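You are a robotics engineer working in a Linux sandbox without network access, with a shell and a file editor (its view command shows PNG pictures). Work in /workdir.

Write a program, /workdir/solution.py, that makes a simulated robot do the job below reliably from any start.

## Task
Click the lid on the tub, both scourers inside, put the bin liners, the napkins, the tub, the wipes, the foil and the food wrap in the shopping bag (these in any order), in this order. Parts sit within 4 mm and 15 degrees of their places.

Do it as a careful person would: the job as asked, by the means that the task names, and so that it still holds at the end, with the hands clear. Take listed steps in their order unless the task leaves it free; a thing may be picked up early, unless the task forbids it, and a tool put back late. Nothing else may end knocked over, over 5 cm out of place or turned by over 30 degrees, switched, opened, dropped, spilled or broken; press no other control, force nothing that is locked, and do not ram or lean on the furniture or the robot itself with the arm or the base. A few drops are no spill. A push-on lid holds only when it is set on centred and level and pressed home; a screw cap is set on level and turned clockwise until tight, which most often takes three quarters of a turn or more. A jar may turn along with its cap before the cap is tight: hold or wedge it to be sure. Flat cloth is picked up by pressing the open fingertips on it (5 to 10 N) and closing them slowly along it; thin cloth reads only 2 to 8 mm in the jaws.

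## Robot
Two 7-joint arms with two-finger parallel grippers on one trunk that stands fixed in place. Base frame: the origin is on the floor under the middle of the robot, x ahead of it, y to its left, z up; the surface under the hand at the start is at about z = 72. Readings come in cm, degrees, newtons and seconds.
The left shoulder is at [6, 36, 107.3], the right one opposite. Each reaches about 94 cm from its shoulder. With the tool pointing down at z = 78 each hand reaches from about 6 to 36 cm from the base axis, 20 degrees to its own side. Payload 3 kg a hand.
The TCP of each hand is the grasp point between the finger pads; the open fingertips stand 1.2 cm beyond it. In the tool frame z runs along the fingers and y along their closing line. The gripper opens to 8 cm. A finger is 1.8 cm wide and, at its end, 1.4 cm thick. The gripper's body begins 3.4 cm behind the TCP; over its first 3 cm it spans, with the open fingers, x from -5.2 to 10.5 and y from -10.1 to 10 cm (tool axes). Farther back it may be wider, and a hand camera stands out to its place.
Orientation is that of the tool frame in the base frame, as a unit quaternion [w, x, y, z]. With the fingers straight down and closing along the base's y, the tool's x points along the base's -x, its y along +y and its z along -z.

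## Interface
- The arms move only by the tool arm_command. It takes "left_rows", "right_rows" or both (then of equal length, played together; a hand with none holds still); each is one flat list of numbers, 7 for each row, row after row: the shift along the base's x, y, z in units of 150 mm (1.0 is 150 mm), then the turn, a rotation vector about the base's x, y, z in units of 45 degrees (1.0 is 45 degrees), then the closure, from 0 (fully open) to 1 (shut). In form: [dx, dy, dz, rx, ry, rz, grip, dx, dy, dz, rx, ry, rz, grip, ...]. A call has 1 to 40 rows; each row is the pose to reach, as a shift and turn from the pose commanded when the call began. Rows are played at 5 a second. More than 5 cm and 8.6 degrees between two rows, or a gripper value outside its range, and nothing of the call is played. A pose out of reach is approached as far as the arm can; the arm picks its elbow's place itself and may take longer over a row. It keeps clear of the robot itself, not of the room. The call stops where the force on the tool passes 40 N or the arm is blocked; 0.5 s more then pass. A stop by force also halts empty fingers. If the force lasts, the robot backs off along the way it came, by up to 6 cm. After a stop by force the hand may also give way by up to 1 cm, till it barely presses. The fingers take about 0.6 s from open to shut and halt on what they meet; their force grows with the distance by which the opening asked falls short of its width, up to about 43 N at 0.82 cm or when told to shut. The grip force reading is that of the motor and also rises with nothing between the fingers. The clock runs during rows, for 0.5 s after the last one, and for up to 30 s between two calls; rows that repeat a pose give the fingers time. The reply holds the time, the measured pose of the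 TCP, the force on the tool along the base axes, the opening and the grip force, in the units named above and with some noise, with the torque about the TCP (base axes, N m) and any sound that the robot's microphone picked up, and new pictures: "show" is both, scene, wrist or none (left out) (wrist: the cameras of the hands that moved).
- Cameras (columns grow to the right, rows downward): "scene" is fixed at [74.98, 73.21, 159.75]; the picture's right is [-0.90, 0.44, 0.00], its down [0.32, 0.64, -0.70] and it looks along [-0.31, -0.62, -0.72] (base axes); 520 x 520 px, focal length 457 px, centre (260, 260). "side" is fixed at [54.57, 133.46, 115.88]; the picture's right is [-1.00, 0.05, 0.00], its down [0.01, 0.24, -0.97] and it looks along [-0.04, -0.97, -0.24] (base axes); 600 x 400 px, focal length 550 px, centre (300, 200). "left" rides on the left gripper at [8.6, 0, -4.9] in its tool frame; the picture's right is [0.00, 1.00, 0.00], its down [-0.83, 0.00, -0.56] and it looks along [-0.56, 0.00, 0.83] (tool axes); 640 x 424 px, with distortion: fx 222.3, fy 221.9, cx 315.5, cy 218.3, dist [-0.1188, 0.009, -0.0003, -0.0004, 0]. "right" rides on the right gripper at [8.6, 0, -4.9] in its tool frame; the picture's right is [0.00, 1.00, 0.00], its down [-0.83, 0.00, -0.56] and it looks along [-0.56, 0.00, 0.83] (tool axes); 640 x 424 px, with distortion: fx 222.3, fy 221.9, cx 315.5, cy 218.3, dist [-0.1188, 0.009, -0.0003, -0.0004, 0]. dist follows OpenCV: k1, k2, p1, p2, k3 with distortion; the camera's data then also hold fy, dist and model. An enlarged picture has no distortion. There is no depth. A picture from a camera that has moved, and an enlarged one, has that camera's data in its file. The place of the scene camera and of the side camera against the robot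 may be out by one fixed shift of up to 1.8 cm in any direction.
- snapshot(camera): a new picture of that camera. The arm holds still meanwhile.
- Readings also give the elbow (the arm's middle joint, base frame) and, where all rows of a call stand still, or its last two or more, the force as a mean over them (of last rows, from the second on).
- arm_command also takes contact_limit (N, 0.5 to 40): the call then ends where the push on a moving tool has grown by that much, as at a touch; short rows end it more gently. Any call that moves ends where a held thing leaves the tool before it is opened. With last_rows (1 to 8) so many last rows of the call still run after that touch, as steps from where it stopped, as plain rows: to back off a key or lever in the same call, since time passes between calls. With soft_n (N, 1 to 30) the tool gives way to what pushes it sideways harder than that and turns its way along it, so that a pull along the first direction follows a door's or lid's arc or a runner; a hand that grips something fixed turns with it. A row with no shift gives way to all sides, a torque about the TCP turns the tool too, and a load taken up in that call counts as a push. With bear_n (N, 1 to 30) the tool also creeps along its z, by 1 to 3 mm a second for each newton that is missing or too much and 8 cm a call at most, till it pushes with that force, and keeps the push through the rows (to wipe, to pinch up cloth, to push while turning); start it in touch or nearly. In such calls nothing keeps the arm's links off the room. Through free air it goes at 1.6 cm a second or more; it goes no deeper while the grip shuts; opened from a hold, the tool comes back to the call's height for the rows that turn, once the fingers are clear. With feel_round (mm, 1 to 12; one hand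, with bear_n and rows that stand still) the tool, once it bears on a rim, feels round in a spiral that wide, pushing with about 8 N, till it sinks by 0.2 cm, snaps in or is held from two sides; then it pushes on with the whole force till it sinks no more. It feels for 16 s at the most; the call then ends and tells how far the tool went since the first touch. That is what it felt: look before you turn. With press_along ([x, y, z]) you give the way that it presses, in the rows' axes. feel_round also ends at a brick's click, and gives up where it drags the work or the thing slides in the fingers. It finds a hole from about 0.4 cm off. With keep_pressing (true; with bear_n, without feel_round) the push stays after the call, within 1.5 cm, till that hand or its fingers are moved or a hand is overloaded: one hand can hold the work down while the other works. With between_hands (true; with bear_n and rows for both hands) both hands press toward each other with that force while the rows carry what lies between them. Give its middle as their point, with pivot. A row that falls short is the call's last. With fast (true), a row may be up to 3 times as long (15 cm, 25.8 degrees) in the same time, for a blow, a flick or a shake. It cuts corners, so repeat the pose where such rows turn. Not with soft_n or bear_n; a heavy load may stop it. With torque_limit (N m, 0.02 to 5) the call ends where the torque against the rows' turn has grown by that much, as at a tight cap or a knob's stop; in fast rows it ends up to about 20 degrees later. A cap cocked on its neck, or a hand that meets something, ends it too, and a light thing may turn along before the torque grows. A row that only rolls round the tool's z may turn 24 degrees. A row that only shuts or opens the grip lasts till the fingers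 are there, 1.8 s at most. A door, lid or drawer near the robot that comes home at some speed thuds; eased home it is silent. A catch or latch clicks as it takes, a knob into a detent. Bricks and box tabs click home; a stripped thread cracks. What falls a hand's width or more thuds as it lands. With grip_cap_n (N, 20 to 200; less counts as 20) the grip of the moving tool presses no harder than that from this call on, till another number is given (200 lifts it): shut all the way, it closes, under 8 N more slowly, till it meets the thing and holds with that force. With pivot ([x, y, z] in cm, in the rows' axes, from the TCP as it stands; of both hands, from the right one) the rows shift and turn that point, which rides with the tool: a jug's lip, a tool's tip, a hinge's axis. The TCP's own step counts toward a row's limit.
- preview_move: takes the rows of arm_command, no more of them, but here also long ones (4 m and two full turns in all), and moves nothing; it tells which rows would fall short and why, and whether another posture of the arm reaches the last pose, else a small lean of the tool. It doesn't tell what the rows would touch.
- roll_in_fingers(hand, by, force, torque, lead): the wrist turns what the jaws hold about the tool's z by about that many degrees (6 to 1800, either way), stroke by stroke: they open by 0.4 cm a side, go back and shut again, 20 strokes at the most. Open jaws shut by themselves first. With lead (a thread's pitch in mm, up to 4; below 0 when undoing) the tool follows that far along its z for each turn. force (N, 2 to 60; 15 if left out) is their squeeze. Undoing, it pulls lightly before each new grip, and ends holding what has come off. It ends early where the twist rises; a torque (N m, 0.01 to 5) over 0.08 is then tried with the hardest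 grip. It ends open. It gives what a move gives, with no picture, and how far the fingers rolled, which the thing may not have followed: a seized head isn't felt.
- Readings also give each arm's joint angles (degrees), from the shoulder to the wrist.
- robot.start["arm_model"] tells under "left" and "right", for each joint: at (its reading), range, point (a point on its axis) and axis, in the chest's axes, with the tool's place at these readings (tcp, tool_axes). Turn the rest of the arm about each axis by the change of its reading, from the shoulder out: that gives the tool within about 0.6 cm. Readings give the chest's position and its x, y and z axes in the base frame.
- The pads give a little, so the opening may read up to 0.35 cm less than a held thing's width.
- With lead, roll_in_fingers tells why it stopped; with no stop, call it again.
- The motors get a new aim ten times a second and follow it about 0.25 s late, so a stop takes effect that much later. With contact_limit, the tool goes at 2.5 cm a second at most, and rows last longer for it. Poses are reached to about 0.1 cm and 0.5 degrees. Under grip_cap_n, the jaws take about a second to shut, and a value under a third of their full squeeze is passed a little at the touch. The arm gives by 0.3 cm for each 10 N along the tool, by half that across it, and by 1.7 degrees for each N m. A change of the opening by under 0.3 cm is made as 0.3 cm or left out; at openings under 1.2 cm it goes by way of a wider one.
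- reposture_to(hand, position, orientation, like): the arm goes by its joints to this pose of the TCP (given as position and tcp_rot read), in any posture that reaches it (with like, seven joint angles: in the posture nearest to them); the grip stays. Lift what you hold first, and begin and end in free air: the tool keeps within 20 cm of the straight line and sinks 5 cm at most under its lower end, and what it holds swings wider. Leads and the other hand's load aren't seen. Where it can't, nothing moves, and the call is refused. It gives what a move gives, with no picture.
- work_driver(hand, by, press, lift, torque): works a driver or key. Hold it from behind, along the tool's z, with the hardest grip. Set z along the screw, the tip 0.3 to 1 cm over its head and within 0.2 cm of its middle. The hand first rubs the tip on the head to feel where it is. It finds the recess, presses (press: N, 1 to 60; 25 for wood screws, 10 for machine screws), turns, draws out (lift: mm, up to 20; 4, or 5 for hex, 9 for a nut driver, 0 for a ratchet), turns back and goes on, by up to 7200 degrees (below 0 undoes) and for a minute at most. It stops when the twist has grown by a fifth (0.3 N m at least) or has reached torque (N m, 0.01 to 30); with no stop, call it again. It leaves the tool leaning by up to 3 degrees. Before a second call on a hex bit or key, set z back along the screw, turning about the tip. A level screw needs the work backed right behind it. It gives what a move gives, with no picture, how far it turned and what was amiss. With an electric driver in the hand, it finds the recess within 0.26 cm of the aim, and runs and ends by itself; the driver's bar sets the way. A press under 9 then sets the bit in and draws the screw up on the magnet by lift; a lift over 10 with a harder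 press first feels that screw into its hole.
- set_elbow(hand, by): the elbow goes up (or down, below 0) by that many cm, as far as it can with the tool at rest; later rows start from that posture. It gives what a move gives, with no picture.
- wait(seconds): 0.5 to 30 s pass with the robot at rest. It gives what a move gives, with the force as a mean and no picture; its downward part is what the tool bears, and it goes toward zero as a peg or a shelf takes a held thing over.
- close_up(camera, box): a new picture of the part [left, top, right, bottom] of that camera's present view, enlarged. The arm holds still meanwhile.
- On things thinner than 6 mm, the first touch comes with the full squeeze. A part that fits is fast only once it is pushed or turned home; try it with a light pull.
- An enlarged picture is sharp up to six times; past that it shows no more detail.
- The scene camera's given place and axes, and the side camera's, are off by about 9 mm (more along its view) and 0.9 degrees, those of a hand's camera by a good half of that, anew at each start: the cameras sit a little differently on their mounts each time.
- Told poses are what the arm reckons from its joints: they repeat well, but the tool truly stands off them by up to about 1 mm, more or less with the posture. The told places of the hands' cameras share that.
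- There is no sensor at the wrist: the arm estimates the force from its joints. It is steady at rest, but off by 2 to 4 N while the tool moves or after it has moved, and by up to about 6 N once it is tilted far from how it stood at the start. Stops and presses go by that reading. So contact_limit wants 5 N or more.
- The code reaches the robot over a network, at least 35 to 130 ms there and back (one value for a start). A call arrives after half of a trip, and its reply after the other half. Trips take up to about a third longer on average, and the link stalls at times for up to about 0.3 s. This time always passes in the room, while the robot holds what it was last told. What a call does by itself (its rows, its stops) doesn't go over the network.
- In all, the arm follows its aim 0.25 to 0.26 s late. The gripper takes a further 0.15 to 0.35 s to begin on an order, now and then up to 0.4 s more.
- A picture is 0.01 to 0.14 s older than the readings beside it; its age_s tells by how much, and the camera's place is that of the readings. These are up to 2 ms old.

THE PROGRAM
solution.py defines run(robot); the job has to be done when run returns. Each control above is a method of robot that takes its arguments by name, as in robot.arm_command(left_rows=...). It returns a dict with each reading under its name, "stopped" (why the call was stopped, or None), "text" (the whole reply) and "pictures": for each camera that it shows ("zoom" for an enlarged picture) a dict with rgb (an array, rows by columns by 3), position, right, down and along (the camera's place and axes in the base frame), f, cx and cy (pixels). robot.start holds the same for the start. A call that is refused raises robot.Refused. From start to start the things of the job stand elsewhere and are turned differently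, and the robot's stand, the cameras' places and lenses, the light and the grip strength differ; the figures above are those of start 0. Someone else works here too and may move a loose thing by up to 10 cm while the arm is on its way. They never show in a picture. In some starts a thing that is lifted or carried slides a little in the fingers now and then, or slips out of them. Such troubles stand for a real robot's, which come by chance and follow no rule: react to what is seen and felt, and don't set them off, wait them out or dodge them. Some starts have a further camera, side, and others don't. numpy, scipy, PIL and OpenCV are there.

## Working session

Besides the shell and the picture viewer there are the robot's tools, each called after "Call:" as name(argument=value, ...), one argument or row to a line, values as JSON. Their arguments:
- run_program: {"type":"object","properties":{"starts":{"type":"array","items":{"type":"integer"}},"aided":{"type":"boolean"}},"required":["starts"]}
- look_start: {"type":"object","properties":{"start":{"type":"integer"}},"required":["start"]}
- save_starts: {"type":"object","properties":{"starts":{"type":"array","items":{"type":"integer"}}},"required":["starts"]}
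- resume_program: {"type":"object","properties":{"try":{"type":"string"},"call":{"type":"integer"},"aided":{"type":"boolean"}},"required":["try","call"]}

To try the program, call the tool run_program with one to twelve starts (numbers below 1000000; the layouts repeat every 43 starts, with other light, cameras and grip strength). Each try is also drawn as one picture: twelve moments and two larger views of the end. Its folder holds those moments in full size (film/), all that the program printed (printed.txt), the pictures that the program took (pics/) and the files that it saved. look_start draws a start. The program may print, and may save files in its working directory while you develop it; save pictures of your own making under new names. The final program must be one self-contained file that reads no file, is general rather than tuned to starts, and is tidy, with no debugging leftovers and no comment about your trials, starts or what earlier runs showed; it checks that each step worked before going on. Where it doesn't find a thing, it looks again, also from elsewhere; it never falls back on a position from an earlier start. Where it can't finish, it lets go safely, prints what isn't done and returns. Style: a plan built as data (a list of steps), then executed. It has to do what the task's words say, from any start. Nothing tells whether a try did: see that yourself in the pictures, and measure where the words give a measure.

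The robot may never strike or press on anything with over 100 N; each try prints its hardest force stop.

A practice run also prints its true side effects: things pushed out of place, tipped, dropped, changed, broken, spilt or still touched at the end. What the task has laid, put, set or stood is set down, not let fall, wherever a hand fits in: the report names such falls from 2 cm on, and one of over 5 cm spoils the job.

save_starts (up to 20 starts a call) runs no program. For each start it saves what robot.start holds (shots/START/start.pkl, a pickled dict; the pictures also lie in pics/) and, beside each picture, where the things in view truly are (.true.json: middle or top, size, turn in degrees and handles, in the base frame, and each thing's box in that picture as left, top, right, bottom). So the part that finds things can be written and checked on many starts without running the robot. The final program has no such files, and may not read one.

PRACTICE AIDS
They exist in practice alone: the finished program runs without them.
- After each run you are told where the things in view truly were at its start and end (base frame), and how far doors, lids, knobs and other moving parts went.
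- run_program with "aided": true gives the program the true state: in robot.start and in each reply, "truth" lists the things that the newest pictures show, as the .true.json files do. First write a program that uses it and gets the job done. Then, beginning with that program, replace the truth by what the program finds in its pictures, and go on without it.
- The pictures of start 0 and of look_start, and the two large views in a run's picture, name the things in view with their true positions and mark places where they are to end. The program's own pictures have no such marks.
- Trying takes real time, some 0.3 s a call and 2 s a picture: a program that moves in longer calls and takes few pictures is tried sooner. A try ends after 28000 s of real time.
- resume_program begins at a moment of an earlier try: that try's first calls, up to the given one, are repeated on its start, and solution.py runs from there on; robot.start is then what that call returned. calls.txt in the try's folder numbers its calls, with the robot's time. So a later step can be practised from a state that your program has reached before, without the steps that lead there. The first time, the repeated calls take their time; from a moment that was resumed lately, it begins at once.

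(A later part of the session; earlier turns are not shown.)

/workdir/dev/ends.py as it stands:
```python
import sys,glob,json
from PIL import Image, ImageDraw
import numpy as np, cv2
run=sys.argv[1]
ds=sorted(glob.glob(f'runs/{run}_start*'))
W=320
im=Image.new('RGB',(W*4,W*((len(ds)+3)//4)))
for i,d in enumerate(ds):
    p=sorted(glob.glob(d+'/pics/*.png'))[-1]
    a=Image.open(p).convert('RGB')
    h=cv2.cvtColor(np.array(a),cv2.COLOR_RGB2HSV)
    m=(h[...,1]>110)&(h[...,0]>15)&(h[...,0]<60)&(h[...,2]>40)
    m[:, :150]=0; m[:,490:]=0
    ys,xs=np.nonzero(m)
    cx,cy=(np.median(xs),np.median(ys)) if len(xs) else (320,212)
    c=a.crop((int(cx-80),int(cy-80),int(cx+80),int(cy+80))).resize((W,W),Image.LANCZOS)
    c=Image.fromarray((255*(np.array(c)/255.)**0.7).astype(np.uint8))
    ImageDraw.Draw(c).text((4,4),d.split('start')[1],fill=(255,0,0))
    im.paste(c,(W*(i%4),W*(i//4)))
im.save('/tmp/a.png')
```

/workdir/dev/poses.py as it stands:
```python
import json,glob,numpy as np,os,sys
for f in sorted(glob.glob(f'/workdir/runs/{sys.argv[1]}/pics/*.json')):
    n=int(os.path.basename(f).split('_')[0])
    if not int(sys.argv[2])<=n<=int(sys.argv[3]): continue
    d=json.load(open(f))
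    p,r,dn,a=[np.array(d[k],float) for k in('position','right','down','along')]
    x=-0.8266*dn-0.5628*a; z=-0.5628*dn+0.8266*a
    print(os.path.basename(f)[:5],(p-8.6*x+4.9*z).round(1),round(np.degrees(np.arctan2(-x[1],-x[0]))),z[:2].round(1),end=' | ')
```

Call:
run_program(
  starts=[1140,1106,1107,1108,1109,1110,1111,1112,1113,1114,1115,1116],
)

```text
start 1140: the program ran to its end; ended at 619 s after 447 calls; force stops 0; side effects: none; picture: runs/126_start1140/film.png
truly, at the start (base frame, cm): tub middle [35.9, 21.6, 73.0], turned -102.0 degrees; steel scourer middle [57.0, 29.9, 73.7], turned -77.0 degrees; steel scourer middle [32.2, 35.4, 73.7], turned 72.0 degrees; tub lid middle [47.6, 27.1, 73.4], turned -110.0 degrees; bin liners middle [63.3, 13.3, 74.6], turned 153.0 degrees; shopping bag middle [42.4, -4.0, 79.2]; napkins middle [53.4, -24.1, 74.1], turned 8.0 degrees; wipes middle [67.0, -41.3, 73.6], turned -176.0 degrees; foil middle [32.0, -41.0, 74.1], turned 94.0 degrees; food wrap middle [42.3, -39.3, 74.1], turned 179.0 degrees
truly, at the end (base frame, cm): tub middle [44.6, -9.2, 84.5], turned -107.0 degrees; steel scourer middle [44.0, -11.8, 85.3], turned -23.0 degrees; steel scourer middle [45.4, -7.1, 85.7], turned -28.0 degrees; tub lid middle [44.7, -9.4, 86.3], turned -107.0 degrees; bin liners middle [38.5, 4.4, 74.6], turned -48.0 degrees; shopping bag middle [41.7, -3.3, 79.3]; napkins middle [37.5, -0.4, 83.2]; wipes middle [44.0, -8.1, 81.9]; foil middle [41.7, -5.1, 78.5], turned 132.0 degrees; food wrap middle [41.3, -7.2, 74.2], turned 120.0 degrees
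Setback: the left hand stopped: stopped in row 4 (left hand): the held thing left the tool; the commanded pose is now the measured one
Setback: the left hand stopped: stopped in row 5 (left hand): the held thing left the tool; the commanded pose is now the measured one
Setback: the place of the wipes has changed
Done.

start 1106: the program ran to its end; ended at 509 s after 389 calls; force stops 0; side effects: none; picture: runs/126_start1106/film.png
truly, at the start (base frame, cm): tub middle [56.3, 19.7, 73.0], turned -171.0 degrees; steel scourer middle [50.5, 28.0, 73.7], turned -127.0 degrees; steel scourer middle [78.8, 24.0, 73.7], turned -48.0 degrees; tub lid middle [71.7, 36.3, 73.4], turned 176.0 degrees; bin liners middle [89.7, 33.1, 74.6], turned -63.0 degrees; shopping bag middle [62.4, -4.0, 79.2]; napkins middle [78.5, -50.1, 74.1], turned 0.0 degrees; wipes middle [81.1, -24.7, 73.6], turned -95.0 degrees; foil middle [52.8, -36.3, 74.1], turned -97.0 degrees; food wrap middle [65.4, -31.7, 74.1], turned 174.0 degrees
truly, at the end (base frame, cm): tub middle [63.7, -5.3, 81.0], turned -138.0 degrees; steel scourer middle [62.0, -7.2, 82.0], turned -106.0 degrees; steel scourer middle [65.6, -3.9, 82.2], turned -37.0 degrees; tub lid middle [63.8, -5.5, 82.8], turned -138.0 degrees; bin liners middle [59.6, 4.3, 74.6], turned -53.0 degrees; shopping bag middle [61.7, -3.9, 79.3]; napkins middle [65.3, -1.5, 78.3]; wipes middle [62.3, -8.9, 77.8]; foil middle [61.5, -2.6, 74.2], turned -139.0 degrees; food wrap middle [62.6, -11.3, 74.2], turned 129.0 degrees
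Done.

start 1107: the program ran to its end; ended at 518 s after 379 calls; force stops 0; side effects: none; picture: runs/126_start1107/film.png
truly, at the start (base frame, cm): tub middle [70.3, 23.7, 73.0], turned -31.0 degrees; steel scourer middle [57.9, 18.5, 73.7], turned -107.0 degrees; steel scourer middle [48.3, 30.1, 73.7], turned -166.0 degrees; tub lid middle [52.0, 39.5, 73.4], turned 32.0 degrees; bin liners middle [70.6, 5.7, 74.6], turned 110.0 degrees; shopping bag middle [52.4, -9.0, 79.2]; napkins middle [82.1, -25.3, 74.1], turned 110.0 degrees; wipes middle [62.3, -32.9, 73.6], turned -75.0 degrees; foil middle [47.3, -44.1, 74.1], turned 96.0 degrees; food wrap middle [62.6, -51.7, 74.1], turned 17.0 degrees
truly, at the end (base frame, cm): tub middle [53.5, -9.8, 81.1], turned 38.0 degrees; steel scourer middle [55.3, -8.5, 82.3], turned -41.0 degrees; steel scourer middle [51.5, -11.5, 82.0], turned 170.0 degrees; tub lid middle [53.5, -10.0, 82.9], turned 38.0 degrees; bin liners middle [49.2, -1.7, 74.6], turned -46.0 degrees; shopping bag middle [51.8, -8.9, 79.3]; napkins middle [55.2, -6.3, 78.3]; wipes middle [52.3, -14.0, 77.9]; foil middle [52.0, -7.9, 74.2], turned -139.0 degrees; food wrap middle [52.6, -15.8, 74.2], turned 130.0 degrees
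Done.

start 1108: the program ran to its end; ended at 426 s after 344 calls; force stops 0; side effects: none; picture: runs/126_start1108/film.png
truly, at the start (base frame, cm): tub middle [38.2, 4.9, 73.0], turned 119.0 degrees; steel scourer middle [52.1, 9.5, 73.7], turned -3.0 degrees; steel scourer middle [37.9, 16.7, 73.7], turned -94.0 degrees; tub lid middle [71.3, 5.7, 73.4], turned 80.0 degrees; bin liners middle [71.2, -8.8, 74.6], turned 49.0 degrees; shopping bag middle [47.4, -19.0, 79.2]; napkins middle [52.6, -47.7, 74.1], turned -139.0 degrees; wipes middle [52.2, -70.3, 73.6], turned -176.0 degrees; foil middle [35.5, -48.0, 74.1], turned -87.0 degrees; food wrap middle [42.5, -62.7, 74.1], turned -1.0 degrees
truly, at the end (base frame, cm): tub middle [48.9, -19.7, 81.0], turned -142.0 degrees; steel scourer middle [50.8, -18.5, 82.2], turned 95.0 degrees; steel scourer middle [47.0, -21.5, 81.9], turned -63.0 degrees; tub lid middle [48.9, -20.0, 82.8], turned -142.0 degrees; bin liners middle [44.0, -10.8, 74.6], turned -45.0 degrees; shopping bag middle [46.7, -18.9, 79.3]; napkins middle [50.7, -15.7, 78.3]; wipes middle [47.2, -23.6, 77.8]; foil middle [46.5, -18.0, 74.1], turned -138.0 degrees; food wrap middle [47.4, -25.9, 74.2], turned -52.0 degrees
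Done.

start 1109: the program ran to its end; ended at 513 s after 400 calls; force stops 0; side effects: none; picture: runs/126_start1109/film.png
truly, at the start (base frame, cm): tub middle [60.8, 14.9, 73.0], turned 8.0 degrees; steel scourer middle [45.7, 37.9, 73.7], turned 80.0 degrees; steel scourer middle [44.8, 23.7, 73.7], turned -18.0 degrees; tub lid middle [60.0, 27.0, 73.4], turned -114.0 degrees; bin liners middle [76.8, 15.0, 74.6], turned -72.0 degrees; shopping bag middle [57.4, -9.0, 79.2]; napkins middle [80.4, -33.2, 74.1], turned -7.0 degrees; wipes middle [72.3, -49.3, 73.6], turned 121.0 degrees; foil middle [47.0, -46.2, 74.1], turned -76.0 degrees; food wrap middle [58.3, -42.9, 74.1], turned 174.0 degrees
truly, at the end (base frame, cm): tub middle [58.7, -9.6, 81.0], turned 37.0 degrees; steel scourer middle [56.7, -11.3, 81.9], turned 58.0 degrees; steel scourer middle [60.6, -8.4, 82.2], turned -41.0 degrees; tub lid middle [58.8, -9.9, 82.8], turned -143.0 degrees; bin liners middle [53.9, -1.1, 74.6], turned -46.0 degrees; shopping bag middle [56.7, -8.9, 79.3]; napkins middle [60.5, -5.5, 78.3]; wipes middle [57.0, -13.4, 77.8]; foil middle [56.4, -7.9, 74.1], turned 42.0 degrees; food wrap middle [57.3, -16.3, 74.2], turned 129.0 degrees
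Done.

start 1110: the program ran to its end; ended at 546 s after 408 calls; force stops 0; side effects: none; picture: runs/126_start1110/film.png
truly, at the start (base frame, cm): tub middle [59.9, 22.5, 73.0], turned 25.0 degrees; steel scourer middle [48.8, 27.0, 73.7], turned 130.0 degrees; steel scourer middle [76.3, 42.5, 73.7], turned 133.0 degrees; tub lid middle [63.7, 42.7, 73.4], turned -148.0 degrees; bin liners middle [73.5, 28.4, 74.6], turned 130.0 degrees; shopping bag middle [57.4, 1.0, 79.2]; napkins middle [59.7, -23.3, 74.1], turned -35.0 degrees; wipes middle [79.5, -44.2, 73.6], turned 66.0 degrees; foil middle [46.4, -31.3, 74.1], turned -82.0 degrees; food wrap middle [62.2, -43.2, 74.1], turned -16.0 degrees
truly, at the end (base frame, cm): tub middle [59.3, -1.8, 81.1], turned -143.0 degrees; steel scourer middle [61.2, -0.6, 82.2], turned -131.0 degrees; steel scourer middle [57.4, -3.5, 82.0], turned -101.0 degrees; tub lid middle [59.3, -2.0, 82.9], turned 37.0 degrees; bin liners middle [54.3, 7.2, 74.6], turned -48.0 degrees; shopping bag middle [57.0, -1.0, 79.3]; napkins middle [60.9, 2.3, 78.3]; wipes middle [57.4, -5.5, 77.8]; foil middle [56.7, 0.1, 74.2], turned 38.0 degrees; food wrap middle [57.6, -8.4, 74.2], turned -52.0 degrees
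Done.

start 1111: the program ran to its end; ended at 531 s after 398 calls; force stops 0; side effects: none; picture: runs/126_start1111/film.png
truly, at the start (base frame, cm): tub middle [52.5, -6.0, 73.0], turned -51.0 degrees; steel scourer middle [40.8, -5.4, 73.7], turned 83.0 degrees; steel scourer middle [64.3, 12.0, 73.7], turned -10.0 degrees; tub lid middle [40.9, 13.5, 73.4], turned 9.0 degrees; bin liners middle [64.7, -9.2, 74.6], turned -34.0 degrees; shopping bag middle [47.5, -29.0, 79.2]; napkins middle [71.1, -38.8, 74.1], turned 73.0 degrees; wipes middle [58.8, -78.7, 73.6], turned 7.0 degrees; foil middle [36.3, -65.8, 74.1], turned -94.0 degrees; food wrap middle [45.0, -68.1, 74.1], turned -173.0 degrees
truly, at the end (base frame, cm): tub middle [48.9, -29.4, 81.0], turned 40.0 degrees; steel scourer middle [47.0, -31.2, 81.9], turned -174.0 degrees; steel scourer middle [50.8, -28.1, 82.2], turned 58.0 degrees; tub lid middle [48.9, -29.6, 82.8], turned 40.0 degrees; bin liners middle [43.9, -20.7, 74.6], turned 133.0 degrees; shopping bag middle [46.7, -29.0, 79.3]; napkins middle [50.9, -25.0, 78.3]; wipes middle [47.1, -33.0, 77.8]; foil middle [46.7, -27.5, 74.1], turned -138.0 degrees; food wrap middle [47.4, -35.8, 74.2], turned 128.0 degrees
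Setback: the tub slipped out
Done.

start 1112: the program ran to its end; ended at 485 s after 376 calls; force stops 0; side effects: none; picture: runs/126_start1112/film.png
truly, at the start (base frame, cm): tub middle [49.3, 20.4, 73.0], turned 24.0 degrees; steel scourer middle [44.5, 33.8, 73.7], turned 16.0 degrees; steel scourer middle [42.6, 43.0, 73.7], turned 119.0 degrees; tub lid middle [66.3, 24.0, 73.4], turned -178.0 degrees; bin liners middle [34.2, 22.8, 74.6], turned -84.0 degrees; shopping bag middle [42.4, -4.0, 79.2]; napkins middle [56.4, -26.0, 74.1], turned -176.0 degrees; wipes middle [68.2, -39.7, 73.6], turned 85.0 degrees; foil middle [33.5, -38.6, 74.1], turned 93.0 degrees; food wrap middle [41.7, -39.5, 74.1], turned -174.0 degrees
truly, at the end (base frame, cm): tub middle [43.7, -5.5, 81.0], turned 40.0 degrees; steel scourer middle [45.5, -4.2, 82.2], turned -6.0 degrees; steel scourer middle [41.8, -7.3, 81.9], turned -84.0 degrees; tub lid middle [43.7, -5.7, 82.8], turned -140.0 degrees; bin liners middle [38.9, 4.0, 74.6], turned -46.0 degrees; shopping bag middle [41.8, -4.0, 79.3]; napkins middle [45.8, -0.9, 78.3]; wipes middle [42.4, -8.7, 77.8]; foil middle [41.6, -3.2, 74.2], turned 41.0 degrees; food wrap middle [42.2, -11.3, 74.2], turned -51.0 degrees
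Done.

start 1113: the program ran to its end; ended at 570 s after 409 calls; force stops 0; side effects: none; picture: runs/126_start1113/film.png
truly, at the start (base frame, cm): tub middle [43.1, 12.1, 73.0], turned 23.0 degrees; steel scourer middle [57.8, 2.9, 73.7], turned 45.0 degrees; steel scourer middle [30.3, 13.7, 73.7], turned -59.0 degrees; tub lid middle [56.5, 27.0, 73.4], turned 38.0 degrees; bin liners middle [77.0, 5.7, 74.6], turned -172.0 degrees; shopping bag middle [42.4, -14.0, 79.2]; napkins middle [71.2, -36.4, 74.1], turned 43.0 degrees; wipes middle [53.4, -60.5, 73.6], turned 73.0 degrees; foil middle [29.8, -49.8, 74.1], turned -93.0 degrees; food wrap middle [43.0, -44.5, 74.1], turned -146.0 degrees
truly, at the end (base frame, cm): tub middle [43.8, -14.9, 81.0], turned -139.0 degrees; steel scourer middle [45.7, -13.5, 82.2], turned -150.0 degrees; steel scourer middle [41.9, -16.8, 81.9], turned 97.0 degrees; tub lid middle [43.8, -15.1, 82.8], turned -139.0 degrees; bin liners middle [38.7, -6.1, 74.6], turned 134.0 degrees; shopping bag middle [41.8, -14.0, 79.3]; napkins middle [45.7, -10.7, 78.3]; wipes middle [42.4, -18.4, 77.8]; foil middle [41.4, -12.9, 74.1], turned 42.0 degrees; food wrap middle [42.3, -21.0, 74.2], turned -51.0 degrees
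Done.

start 1114: the program ran to its end; ended at 507 s after 382 calls; force stops 0; side effects: none; picture: runs/126_start1114/film.png
truly, at the start (base frame, cm): tub middle [67.6, 39.8, 73.0], turned -93.0 degrees; steel scourer middle [46.0, 38.8, 73.7], turned 109.0 degrees; steel scourer middle [45.7, 30.1, 73.7], turned 59.0 degrees; tub lid middle [49.6, 49.3, 73.4], turned 92.0 degrees; bin liners middle [66.4, 28.1, 74.6], turned 88.0 degrees; shopping bag middle [57.4, 6.0, 79.2]; napkins middle [76.5, -8.3, 74.1], turned 171.0 degrees; wipes middle [79.4, -31.2, 73.6], turned -91.0 degrees; foil middle [48.6, -34.2, 74.1], turned -88.0 degrees; food wrap middle [60.6, -28.8, 74.1], turned 174.0 degrees
truly, at the end (base frame, cm): tub middle [58.8, 5.5, 81.0], turned 38.0 degrees; steel scourer middle [56.8, 3.7, 82.0], turned -63.0 degrees; steel scourer middle [60.7, 6.7, 82.2], turned 162.0 degrees; tub lid middle [58.8, 5.3, 82.8], turned -142.0 degrees; bin liners middle [53.7, 14.0, 74.6], turned -45.0 degrees; shopping bag middle [56.7, 6.2, 79.3]; napkins middle [60.6, 9.8, 78.3]; wipes middle [57.1, 1.8, 77.8]; foil middle [56.6, 7.7, 74.2], turned -138.0 degrees; food wrap middle [57.2, -0.6, 74.2], turned 129.0 degrees
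Done.

start 1115: the program ran to its end; ended at 489 s after 387 calls; force stops 0; side effects: none; picture: runs/126_start1115/film.png
truly, at the start (base frame, cm): tub middle [61.1, 19.8, 73.0], turned 126.0 degrees; steel scourer middle [75.7, 25.8, 73.7], turned -134.0 degrees; steel scourer middle [50.3, 16.4, 73.7], turned 61.0 degrees; tub lid middle [51.4, 44.6, 73.4], turned 121.0 degrees; bin liners middle [80.7, 5.4, 74.6], turned 73.0 degrees; shopping bag middle [52.4, -4.0, 79.2]; napkins middle [69.6, -31.0, 74.1], turned 96.0 degrees; wipes middle [83.9, -42.2, 73.6], turned -55.0 degrees; foil middle [41.1, -39.2, 74.1], turned -98.0 degrees; food wrap middle [58.2, -49.5, 74.1], turned -9.0 degrees
truly, at the end (base frame, cm): tub middle [53.7, -4.7, 81.0], turned -141.0 degrees; steel scourer middle [55.7, -3.5, 82.2], turned -39.0 degrees; steel scourer middle [51.8, -6.5, 82.0], turned -174.0 degrees; tub lid middle [53.8, -4.9, 82.8], turned -141.0 degrees; bin liners middle [48.7, 4.0, 74.6], turned -45.0 degrees; shopping bag middle [51.7, -4.0, 79.3]; napkins middle [55.5, -0.5, 78.3]; wipes middle [52.1, -8.7, 77.8]; foil middle [51.6, -2.9, 74.2], turned -138.0 degrees; food wrap middle [52.3, -10.8, 74.2], turned -50.0 degrees
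Done.

start 1116: the program ran to its end; ended at 506 s after 392 calls; force stops 0; side effects: none; picture: runs/126_start1116/film.png
truly, at the start (base frame, cm): tub middle [71.1, 22.3, 73.0], turned 65.0 degrees; steel scourer middle [57.9, 43.4, 73.7], turned -118.0 degrees; steel scourer middle [40.8, 40.4, 73.7], turned 74.0 degrees; tub lid middle [75.0, 40.7, 73.4], turned 76.0 degrees; bin liners middle [49.1, 34.4, 74.6], turned -9.0 degrees; shopping bag middle [52.4, 6.0, 79.2]; napkins middle [67.2, -19.5, 74.1], turned -163.0 degrees; wipes middle [62.0, -41.3, 73.6], turned -5.0 degrees; foil middle [42.2, -23.1, 74.1], turned -91.0 degrees; food wrap middle [52.2, -25.7, 74.1], turned -168.0 degrees
truly, at the end (base frame, cm): tub middle [53.7, 4.7, 81.0], turned -143.0 degrees; steel scourer middle [51.8, 3.0, 81.9], turned 72.0 degrees; steel scourer middle [55.7, 6.0, 82.2], turned -156.0 degrees; tub lid middle [53.8, 4.5, 82.8], turned -143.0 degrees; bin liners middle [48.7, 13.8, 74.6], turned -46.0 degrees; shopping bag middle [51.8, 6.1, 79.3]; napkins middle [55.6, 8.7, 78.3]; wipes middle [52.2, 1.4, 77.8]; foil middle [51.7, 7.0, 74.2], turned -138.0 degrees; food wrap middle [52.6, -1.1, 74.2], turned -51.0 degrees
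Setback: the place of the napkins has changed
Done.
```

```bash
cd /workdir; export OMP_NUM_THREADS=1; cp solution.py dev/fallback_126.py; python3 dev/ends.py 126; python3 dev/poses.py 126_start1140 150 999
```

```text
161_l [ 41.4  -5.4 111.9] -90 [-0.  0.] | 168_r [ 42.1 -39.6  97.9] 88 [-0.  -0.3] | 172_r [ 42.4 -39.7  81.8] 89 [-0.  -0.3] | 179_r [ 42.5 -39.4  78.2] 88 [ 0.  -0.3] | 188_r [41.9 -8.2 97.9] 37 [-0.1 -0.3] | 198_r [42.  -8.4 97.9] 37 [-0.1 -0.3] | 201_r [ 43.2  -2.7 112. ] 30 [-0. -0.] | 208_l [62.9 13.8 97.8] -116 [0. 0.] | 212_l [63.2 13.6 82.2] -116 [0. 0.] | 219_l [63.2 13.5 78.6] -117 [0. 0.] | 228_l [39.2  2.7 97.8] -136 [-0.2  0.2] | 238_l [39.2  2.7 97.8] -136 [-0.2  0.2] | 241_l [ 39.9  -4.8 111.9] -150 [0. 0.] | 246_l [ 31.9 -42.2  97.8] 93 [ 0.  -0.3] | 250_l [ 32.1 -42.2  82.3] 94 [ 0.  -0.3] | 257_l [ 32.1 -42.   78.7] 94 [ 0.  -0.3] | 267_l [ 33.8 -35.7  97.8] 114 [ 0.1 -0.2] | 270_l [ 40.1  -2.7 111.9] 150 [ 0. -0.] | 274_l [ 32.8 -36.3  97.8] -75 [-0. -0.] | 278_l [ 32.6 -36.2  82.4] -75 [ 0. -0.] | 293_l [ 36.5 -23.2  97.8] -99 [-0. -0.] | 297_l [ 42.1  -5.7 111.9] -90 [ 0. -0.] | 301_l [ 38.3 -28.6  97.9] -83 [-0.  0.] | 309_r [ 38.4 -36.9  98. ] 97 [-0. -0.] | 313_r [ 38.5 -36.9  82.4] 97 [ 0. -0.] | 327_r [41.5 -4.1 97.8] 134 [0. 0.] | 337_r [41.5 -4.1 98. ] 133 [-0. -0.] | 340_r [ 40.5  -1.4 111.9] 120 [-0.  0.] | 345_r [ 67.  -41.5  97.9] 95 [0. 0.] | 350_r [ 67.3 -41.4  81.1] 93 [-0. -0.] | 355_r [ 66.4 -39.8  77.5] 94 [-0. -0.] | 357_r [ 66.3 -39.9  98. ] 94 [-0.  0.] | 361_r [ 63.8 -34.3  98. ] 92 [ 0. -0.] | 365_r [ 63.8 -34.2  81.1] 92 [-0.  0.] | 379_r [42.9 -6.7 97.9] -12 [-0.  0.] | 388_r [43.  -6.7 98. ] -12 [-0. -0.] | 392_r [ 43.6  -3.3 112. ] 0 [-0.  0.] | 397_r [ 56.5 -23.9  97.9] 8 [-0.3 -0. ] | 401_r [ 56.3 -23.9  82.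 ] 8 [-0.3 -0. ] | 407_r [ 56.3 -23.8  78.3] 8 [-0.3 -0. ] | 416_r [ 61.7 -26.4  81.9] 0 [-0.3 -0. ] | 424_r [ 61.7 -26.4  81.9] 0 [-0.3 -0. ] | 429_r [ 55.8 -26.4  82. ] 0 [-0.5  0. ] | 434_r [ 55.8 -26.5  78.3] 0 [-0.5 -0. ] | 443_r [35.6 -1.1 97.9] -2 [-0.5  0. ] | 453_r [35.6 -1.  97.9] -2 [-0.5  0. ] | 456_r [ 43.6  -3.3 112. ] 0 [-0. -0.] | 462_l [35.1 21.4 97.8] -101 [-0.1 -0.3] | 466_l [35.1 21.5 82.6] -101 [-0.  -0.3] | 471_l [35.  21.5 79. ] -102 [-0.  -0.3] | 481_l [43.7 -6.2 97.8] -107 [-0.1 -0.2] | 489_l [43.7 -6.2 91.8] -107 [-0.1 -0.2] | 491_l [43.8 -6.1 97.9] -107 [-0.1 -0.2] | 494_l [ 40.7  -4.9 111.9] -120 [0. 0.] | 
```

View /tmp/a.png

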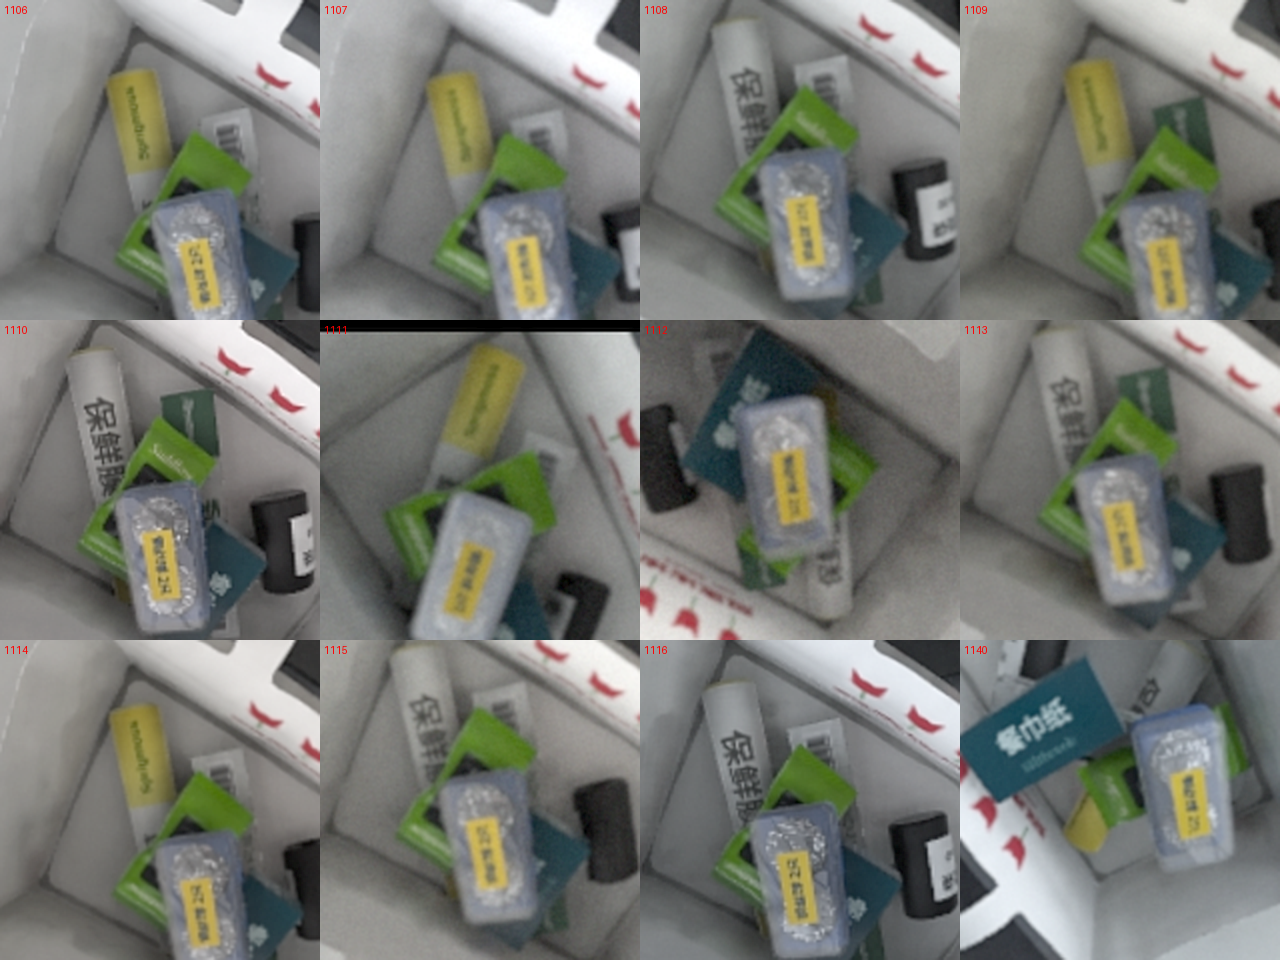

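View /workdir/runs/126_start1140/film.png

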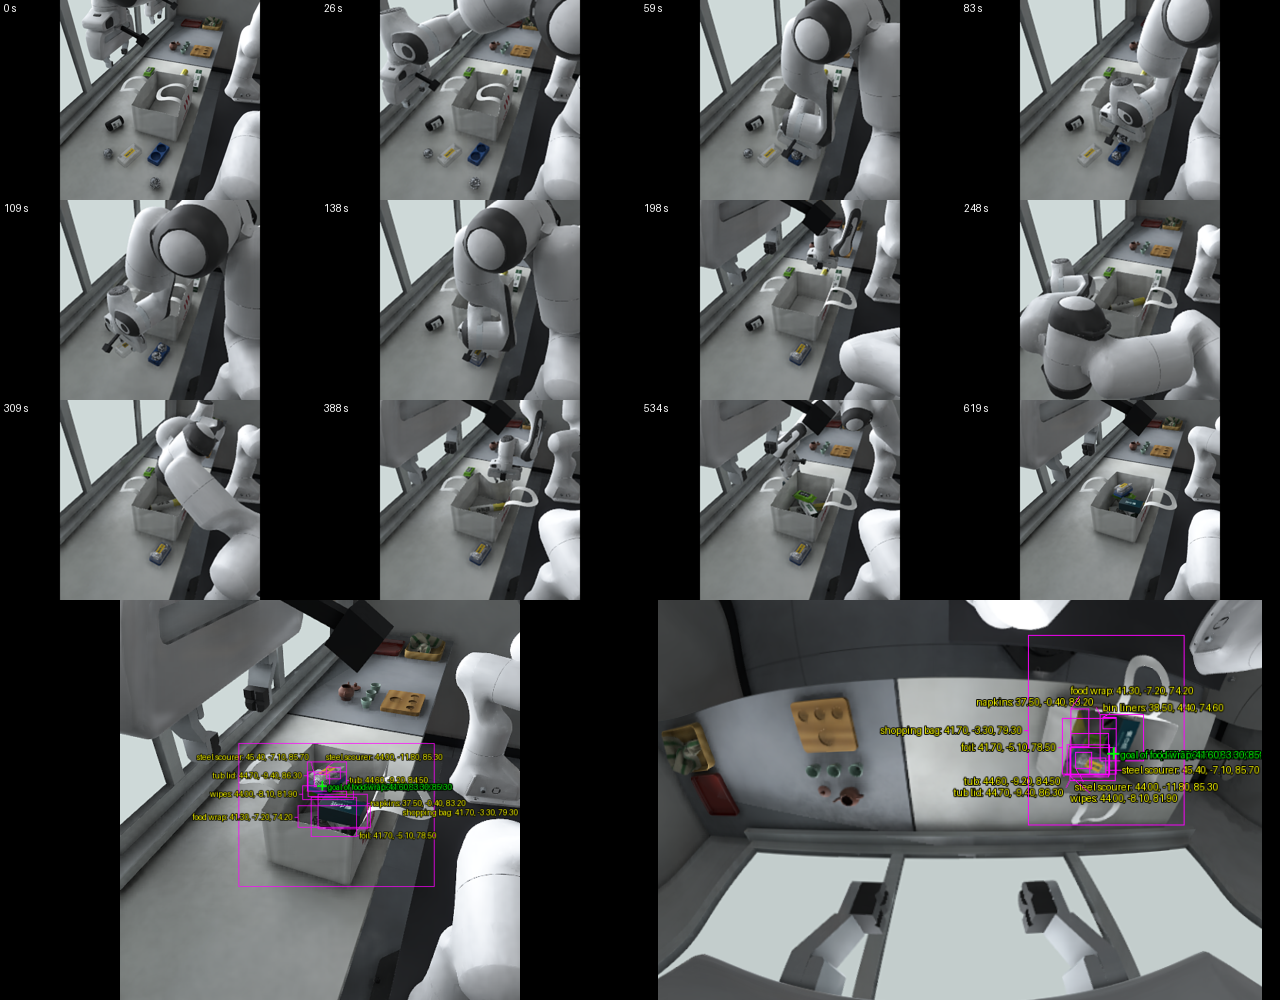

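Call:
run_program(
  starts=[1117,1118,1119,1121,1122,1123,1124,1125,1126,1127,1128,1129],
)

```text
start 1117: the program ran to its end; ended at 517 s after 417 calls; force stops 0; side effects: none; picture: runs/127_start1117/film.png
truly, at the start (base frame, cm): tub middle [51.4, 20.2, 73.0], turned 162.0 degrees; steel scourer middle [59.3, 41.6, 73.7], turned -138.0 degrees; steel scourer middle [49.6, 32.3, 73.7], turned -78.0 degrees; tub lid middle [62.7, 29.4, 73.4], turned 179.0 degrees; bin liners middle [73.2, 17.3, 74.6], turned 119.0 degrees; shopping bag middle [57.4, -4.0, 79.2]; napkins middle [79.6, -26.5, 74.1], turned 100.0 degrees; wipes middle [70.6, -47.5, 73.6], turned -76.0 degrees; foil middle [45.9, -38.5, 74.1], turned -95.0 degrees; food wrap middle [56.3, -38.4, 74.1], turned -177.0 degrees
truly, at the end (base frame, cm): tub middle [58.8, -5.2, 81.0], turned 35.0 degrees; steel scourer middle [56.9, -6.9, 81.9], turned 160.0 degrees; steel scourer middle [60.9, -4.1, 82.1], turned -133.0 degrees; tub lid middle [58.9, -5.5, 82.9], turned 35.0 degrees; bin liners middle [53.2, 4.7, 74.6], turned 134.0 degrees; shopping bag middle [56.7, -3.9, 79.3]; napkins middle [60.1, -0.7, 78.3]; wipes middle [57.3, -8.9, 77.8]; foil middle [56.4, -3.1, 74.2], turned -137.0 degrees; food wrap middle [57.3, -11.4, 74.2], turned -51.0 degrees
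Setback: the place of the wipes has changed
Setback: the left hand stopped: stopped in row 5 (left hand): the held thing left the tool; the commanded pose is now the measured one
Done.

start 1118: the program ran to its end; ended at 445 s after 350 calls; force stops 0; side effects: none; picture: runs/127_start1118/film.png
truly, at the start (base frame, cm): tub middle [80.4, 26.1, 73.0], turned -14.0 degrees; steel scourer middle [61.0, 21.6, 73.7], turned 110.0 degrees; steel scourer middle [43.3, 30.6, 73.7], turned 65.0 degrees; tub lid middle [59.6, 31.8, 73.4], turned -167.0 degrees; bin liners middle [46.6, 45.4, 74.6], turned 151.0 degrees; shopping bag middle [52.4, -4.0, 79.2]; napkins middle [78.6, -22.7, 74.1], turned -133.0 degrees; wipes middle [70.1, -43.5, 73.6], turned -162.0 degrees; foil middle [40.5, -36.4, 74.1], turned 93.0 degrees; food wrap middle [52.7, -37.4, 74.1], turned 159.0 degrees
truly, at the end (base frame, cm): tub middle [53.5, -4.7, 81.1], turned 42.0 degrees; steel scourer middle [55.3, -3.4, 82.2], turned -150.0 degrees; steel scourer middle [51.6, -6.6, 81.9], turned 100.0 degrees; tub lid middle [53.5, -4.9, 82.8], turned -139.0 degrees; bin liners middle [48.7, 3.8, 74.6], turned -46.0 degrees; shopping bag middle [51.8, -3.9, 79.3]; napkins middle [55.7, -0.6, 78.3]; wipes middle [52.2, -8.5, 77.8]; foil middle [52.0, -2.9, 74.2], turned -137.0 degrees; food wrap middle [52.4, -11.1, 74.2], turned 129.0 degrees
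Done.

start 1119: the program ran to its end; ended at 487 s after 394 calls; force stops 0; side effects: none; picture: runs/127_start1119/film.png
truly, at the start (base frame, cm): tub middle [35.7, 13.4, 73.0], turned -100.0 degrees; steel scourer middle [30.4, 26.6, 73.7], turned 105.0 degrees; steel scourer middle [66.6, -1.4, 73.7], turned 5.0 degrees; tub lid middle [42.1, 35.1, 73.4], turned -46.0 degrees; bin liners middle [55.2, 22.5, 74.6], turned 106.0 degrees; shopping bag middle [42.4, -14.0, 79.2]; napkins middle [60.9, -35.1, 74.1], turned 3.0 degrees; wipes middle [54.4, -56.8, 73.6], turned 76.0 degrees; foil middle [31.7, -43.5, 74.1], turned -88.0 degrees; food wrap middle [39.5, -47.6, 74.1], turned 171.0 degrees
truly, at the end (base frame, cm): tub middle [43.7, -15.2, 81.0], turned -140.0 degrees; steel scourer middle [45.7, -13.9, 82.1], turned 145.0 degrees; steel scourer middle [42.0, -17.0, 81.9], turned -42.0 degrees; tub lid middle [43.9, -15.4, 82.8], turned -140.0 degrees; bin liners middle [38.3, -5.5, 74.6], turned -46.0 degrees; shopping bag middle [41.7, -14.0, 79.3]; napkins middle [45.4, -10.9, 78.2]; wipes middle [42.4, -18.7, 77.8]; foil middle [40.6, -12.8, 74.1], turned 43.0 degrees; food wrap middle [41.8, -20.7, 74.2], turned 129.0 degrees
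Setback: the foil slipped out
Done.

start 1121: the program ran to its end; ended at 493 s after 379 calls; force stops 0; side effects: none; picture: runs/127_start1121/film.png
truly, at the start (base frame, cm): tub middle [54.2, 21.0, 73.0], turned -43.0 degrees; steel scourer middle [55.7, 37.4, 73.7], turned 162.0 degrees; steel scourer middle [78.1, 24.2, 73.7], turned 59.0 degrees; tub lid middle [39.8, 34.4, 73.4], turned -147.0 degrees; bin liners middle [71.6, 6.4, 74.6], turned -115.0 degrees; shopping bag middle [47.4, -9.0, 79.2]; napkins middle [64.8, -20.5, 74.1], turned -85.0 degrees; wipes middle [69.2, -47.8, 73.6], turned 65.0 degrees; foil middle [37.0, -40.0, 74.1], turned -81.0 degrees; food wrap middle [46.0, -36.2, 74.1], turned -180.0 degrees
truly, at the end (base frame, cm): tub middle [48.7, -9.7, 81.0], turned 41.0 degrees; steel scourer middle [46.8, -11.5, 81.9], turned -150.0 degrees; steel scourer middle [50.6, -8.3, 82.2], turned 139.0 degrees; tub lid middle [48.7, -9.9, 82.8], turned -139.0 degrees; bin liners middle [42.7, -0.4, 74.6], turned 135.0 degrees; shopping bag middle [46.6, -8.8, 79.3]; napkins middle [49.9, -5.5, 78.3]; wipes middle [47.3, -13.4, 77.8]; foil middle [46.5, -7.8, 74.2], turned 42.0 degrees; food wrap middle [47.7, -16.1, 74.2], turned -51.0 degrees
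Done.

start 1122: the program ran to its end; ended at 472 s after 349 calls; force stops 0; side effects: none; picture: runs/127_start1122/film.png
truly, at the start (base frame, cm): tub middle [55.8, 50.7, 73.0], turned -84.0 degrees; steel scourer middle [49.6, 41.0, 73.7], turned 81.0 degrees; steel scourer middle [62.9, 31.6, 73.7], turned 46.0 degrees; tub lid middle [75.4, 38.5, 73.4], turned 140.0 degrees; bin liners middle [88.9, 30.7, 74.6], turned -171.0 degrees; shopping bag middle [62.4, 6.0, 79.2]; napkins middle [70.4, -21.5, 74.1], turned -71.0 degrees; wipes middle [81.6, -22.3, 73.6], turned 168.0 degrees; foil middle [51.3, -33.9, 74.1], turned -91.0 degrees; food wrap middle [57.8, -30.5, 74.1], turned 1.0 degrees
truly, at the end (base frame, cm): tub middle [64.0, 5.0, 81.0], turned 37.0 degrees; steel scourer middle [66.1, 6.2, 82.0], turned 115.0 degrees; steel scourer middle [62.2, 3.3, 82.0], turned 173.0 degrees; tub lid middle [64.2, 4.8, 82.8], turned -143.0 degrees; bin liners middle [59.5, 13.4, 74.6], turned -46.0 degrees; shopping bag middle [61.7, 5.9, 79.3]; napkins middle [66.0, 9.4, 78.2]; wipes middle [62.4, 1.4, 77.8]; foil middle [60.9, 7.8, 74.1], turned -138.0 degrees; food wrap middle [62.3, 0.5, 74.2], turned 129.0 degrees
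Done.

start 1123: the program ran to its end; ended at 496 s after 377 calls; force stops 0; side effects: none; picture: runs/127_start1123/film.png
truly, at the start (base frame, cm): tub middle [54.8, 8.0, 73.0], turned 171.0 degrees; steel scourer middle [39.6, 21.2, 73.7], turned -36.0 degrees; steel scourer middle [42.4, 2.8, 73.7], turned 129.0 degrees; tub lid middle [71.2, 0.6, 73.4], turned -81.0 degrees; bin liners middle [60.9, 20.7, 74.6], turned 100.0 degrees; shopping bag middle [47.4, -19.0, 79.2]; napkins middle [79.0, -40.6, 74.1], turned -5.0 degrees; wipes middle [65.0, -68.8, 73.6], turned -122.0 degrees; foil middle [36.6, -47.1, 74.1], turned 95.0 degrees; food wrap middle [47.7, -46.6, 74.1], turned -176.0 degrees
truly, at the end (base frame, cm): tub middle [49.6, -20.3, 80.9], turned -147.0 degrees; steel scourer middle [51.7, -19.3, 82.0], turned -4.0 degrees; steel scourer middle [47.7, -21.9, 81.9], turned 66.0 degrees; tub lid middle [49.7, -20.6, 82.7], turned 33.0 degrees; bin liners middle [43.7, -11.2, 74.6], turned -45.0 degrees; shopping bag middle [46.7, -19.0, 79.3]; napkins middle [50.6, -15.5, 78.3]; wipes middle [47.4, -23.7, 77.8]; foil middle [46.6, -17.6, 74.2], turned -138.0 degrees; food wrap middle [47.5, -26.2, 74.2], turned -51.0 degrees
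Done.

start 1124: the program ran to its end; ended at 464 s after 362 calls; force stops 0; side effects: none; picture: runs/127_start1124/film.png
truly, at the start (base frame, cm): tub middle [61.2, 35.8, 73.0], turned -105.0 degrees; steel scourer middle [49.5, 42.2, 73.7], turned 87.0 degrees; steel scourer middle [40.9, 20.8, 73.7], turned -34.0 degrees; tub lid middle [52.8, 21.4, 73.4], turned 94.0 degrees; bin liners middle [79.1, 16.4, 74.6], turned 158.0 degrees; shopping bag middle [52.4, -4.0, 79.2]; napkins middle [72.3, -30.2, 74.1], turned -130.0 degrees; wipes middle [69.3, -47.3, 73.6], turned -128.0 degrees; foil middle [41.6, -31.6, 74.1], turned -100.0 degrees; food wrap middle [50.7, -33.5, 74.1], turned 179.0 degrees
truly, at the end (base frame, cm): tub middle [53.5, -4.7, 81.1], turned -140.0 degrees; steel scourer middle [55.4, -3.4, 82.3], turned 122.0 degrees; steel scourer middle [51.7, -6.6, 82.0], turned -105.0 degrees; tub lid middle [53.6, -4.9, 82.9], turned 40.0 degrees; bin liners middle [48.7, 4.3, 74.6], turned -46.0 degrees; shopping bag middle [51.8, -3.8, 79.3]; napkins middle [55.5, -1.1, 78.2]; wipes middle [52.1, -8.5, 77.8]; foil middle [51.6, -2.8, 74.1], turned -138.0 degrees; food wrap middle [52.1, -10.9, 74.2], turned 129.0 degrees
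Setback: the place of the napkins has changed
Done.

start 1125: the program ran to its end; ended at 461 s after 374 calls; force stops 0; side effects: none; picture: runs/127_start1125/film.png
truly, at the start (base frame, cm): tub middle [39.6, 16.6, 73.0], turned 133.0 degrees; steel scourer middle [39.3, 40.6, 73.7], turned 142.0 degrees; steel scourer middle [51.7, 19.4, 73.7], turned -32.0 degrees; tub lid middle [64.1, 24.3, 73.4], turned -30.0 degrees; bin liners middle [70.2, 10.3, 74.6], turned 49.0 degrees; shopping bag middle [47.4, -9.0, 79.2]; napkins middle [72.4, -26.4, 74.1], turned 104.0 degrees; wipes middle [57.4, -50.0, 73.6], turned -111.0 degrees; foil middle [36.5, -38.9, 74.1], turned -92.0 degrees; food wrap middle [46.1, -40.9, 74.1], turned 2.0 degrees
truly, at the end (base frame, cm): tub middle [48.8, -10.1, 81.0], turned -143.0 degrees; steel scourer middle [50.7, -8.8, 82.2], turned -106.0 degrees; steel scourer middle [46.8, -11.8, 81.9], turned 6.0 degrees; tub lid middle [48.8, -10.3, 82.8], turned 37.0 degrees; bin liners middle [43.6, -0.8, 74.6], turned -46.0 degrees; shopping bag middle [46.8, -9.0, 79.3]; napkins middle [50.0, -5.8, 78.3]; wipes middle [47.3, -13.8, 77.8]; foil middle [46.8, -7.9, 74.2], turned -137.0 degrees; food wrap middle [47.8, -16.4, 74.2], turned 129.0 degrees
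Setback: the right hand stopped: stopped in row 5 (right hand): the held thing left the tool; the commanded pose is now the measured one
Done.

start 1126: the program ran to its end; ended at 461 s after 370 calls; force stops 0; side effects: none; picture: runs/127_start1126/film.png
truly, at the start (base frame, cm): tub middle [43.8, 28.5, 73.0], turned -180.0 degrees; steel scourer middle [61.2, 23.3, 73.7], turned 29.0 degrees; steel scourer middle [33.4, 42.8, 73.7], turned -146.0 degrees; tub lid middle [50.1, 41.0, 73.4], turned -89.0 degrees; bin liners middle [63.7, 40.8, 74.6], turned -56.0 degrees; shopping bag middle [47.4, 1.0, 79.2]; napkins middle [73.8, -14.0, 74.1], turned 51.0 degrees; wipes middle [55.9, -36.6, 73.6], turned -34.0 degrees; foil middle [36.2, -40.2, 74.1], turned -85.0 degrees; food wrap middle [43.9, -29.5, 74.1], turned -177.0 degrees
truly, at the end (base frame, cm): tub middle [48.9, -0.1, 81.0], turned -142.0 degrees; steel scourer middle [50.7, 1.2, 82.2], turned 162.0 degrees; steel scourer middle [47.0, -1.9, 81.9], turned -108.0 degrees; tub lid middle [48.9, -0.3, 82.8], turned -142.0 degrees; bin liners middle [44.5, 8.2, 74.6], turned -46.0 degrees; shopping bag middle [46.7, 1.1, 79.3]; napkins middle [51.0, 4.3, 78.3]; wipes middle [47.5, -3.8, 77.8]; foil middle [47.3, 2.0, 74.1], turned 40.0 degrees; food wrap middle [47.7, -6.6, 74.2], turned 129.0 degrees
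Done.

start 1127: the program ran to its end; ended at 604 s after 445 calls; force stops 0; side effects: none; picture: runs/127_start1127/film.png
truly, at the start (base frame, cm): tub middle [59.1, 35.0, 73.0], turned 86.0 degrees; steel scourer middle [50.5, 34.7, 73.7], turned 117.0 degrees; steel scourer middle [73.4, 34.6, 73.7], turned 67.0 degrees; tub lid middle [79.2, 24.3, 73.4], turned 144.0 degrees; bin liners middle [62.4, 54.9, 74.6], turned 70.0 degrees; shopping bag middle [62.4, 6.0, 79.2]; napkins middle [89.2, -13.8, 74.1], turned -95.0 degrees; wipes middle [67.0, -30.4, 73.6], turned 85.0 degrees; foil middle [61.7, -18.8, 74.1], turned 1.0 degrees; food wrap middle [68.4, -41.2, 74.1], turned 98.0 degrees
truly, at the end (base frame, cm): tub middle [63.9, 5.6, 81.1], turned -139.0 degrees; steel scourer middle [62.0, 3.8, 82.0], turned -15.0 degrees; steel scourer middle [65.8, 7.0, 82.2], turned 17.0 degrees; tub lid middle [63.9, 5.4, 82.9], turned 41.0 degrees; bin liners middle [59.1, 13.6, 74.6], turned -46.0 degrees; shopping bag middle [61.7, 6.1, 79.3]; napkins middle [65.9, 9.7, 78.3]; wipes middle [62.4, 1.7, 77.8]; foil middle [61.5, 7.0, 74.2], turned 41.0 degrees; food wrap middle [62.6, -1.2, 74.2], turned 128.0 degrees
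Done.

start 1128: the program ran to its end; ended at 487 s after 404 calls; force stops 0; side effects: none; picture: runs/127_start1128/film.png
truly, at the start (base frame, cm): tub middle [38.7, 65.8, 73.0], turned -15.0 degrees; steel scourer middle [50.7, 72.9, 73.7], turned 163.0 degrees; steel scourer middle [41.0, 56.9, 73.7], turned 24.0 degrees; tub lid middle [63.4, 48.4, 73.4], turned 69.0 degrees; bin liners middle [61.8, 77.6, 74.6], turned 129.0 degrees; shopping bag middle [42.4, 36.0, 79.2]; napkins middle [65.8, 6.8, 74.1], turned 78.0 degrees; wipes middle [53.5, 6.9, 73.6], turned 171.0 degrees; foil middle [31.5, 3.5, 74.1], turned -91.0 degrees; food wrap middle [43.9, 1.0, 74.1], turned -1.0 degrees
truly, at the end (base frame, cm): tub middle [43.9, 35.1, 81.0], turned 36.0 degrees; steel scourer middle [45.9, 36.3, 82.1], turned -155.0 degrees; steel scourer middle [42.0, 33.4, 81.9], turned 154.0 degrees; tub lid middle [44.0, 34.9, 82.8], turned 36.0 degrees; bin liners middle [38.8, 44.2, 74.6], turned -46.0 degrees; shopping bag middle [41.7, 36.0, 79.3]; napkins middle [45.7, 39.5, 78.3]; wipes middle [42.4, 31.5, 77.8]; foil middle [41.5, 36.9, 74.1], turned -138.0 degrees; food wrap middle [42.3, 29.4, 74.2], turned 129.0 degrees
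Setback: the closed tub slipped out
Done.

start 1129: the program ran to its end; ended at 502 s after 397 calls; force stops 0; side effects: none; picture: runs/127_start1129/film.png
truly, at the start (base frame, cm): tub middle [35.8, 16.4, 73.0], turned -168.0 degrees; steel scourer middle [38.3, 34.2, 73.7], turned -141.0 degrees; steel scourer middle [34.5, 25.1, 73.7], turned -17.0 degrees; tub lid middle [60.9, 26.4, 73.4], turned -79.0 degrees; bin liners middle [52.0, 7.9, 74.6], turned 161.0 degrees; shopping bag middle [42.4, -14.0, 79.2]; napkins middle [58.1, -28.5, 74.1], turned -96.0 degrees; wipes middle [70.3, -48.7, 73.6], turned 159.0 degrees; foil middle [31.5, -57.0, 74.1], turned 85.0 degrees; food wrap middle [40.3, -43.2, 74.1], turned 169.0 degrees
truly, at the end (base frame, cm): tub middle [43.8, -15.1, 80.9], turned -144.0 degrees; steel scourer middle [41.8, -16.7, 81.9], turned -111.0 degrees; steel scourer middle [45.8, -13.9, 82.1], turned -12.0 degrees; tub lid middle [43.9, -15.3, 82.7], turned -145.0 degrees; bin liners middle [38.7, -6.0, 74.6], turned -46.0 degrees; shopping bag middle [41.7, -14.0, 79.3]; napkins middle [45.3, -10.3, 78.3]; wipes middle [42.3, -18.3, 77.8]; foil middle [41.2, -12.8, 74.1], turned 41.0 degrees; food wrap middle [42.1, -20.8, 74.2], turned 129.0 degrees
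Done.
```

```bash
cd /workdir; export OMP_NUM_THREADS=1; python3 dev/ends.py 127; cmp solution.py runs/127_start1129/solution.py && cmp solution.py runs/126_start1140/solution.py && echo "file = tried file"; grep -nE "open\(['\"]|truth|pickle|_Spy|TODO|start [0-9]" solution.py | head; grep -lE "slipped|left the tool" runs/12[67]_*/printed.txt; grep -hE "slipped|left the tool" runs/12[67]_*/printed.txt | wc -l
```

```text
file = tried file
runs/126_start1111/printed.txt
runs/126_start1140/printed.txt
runs/127_start1117/printed.txt
runs/127_start1119/printed.txt
runs/127_start1125/printed.txt
runs/127_start1128/printed.txt
7
```

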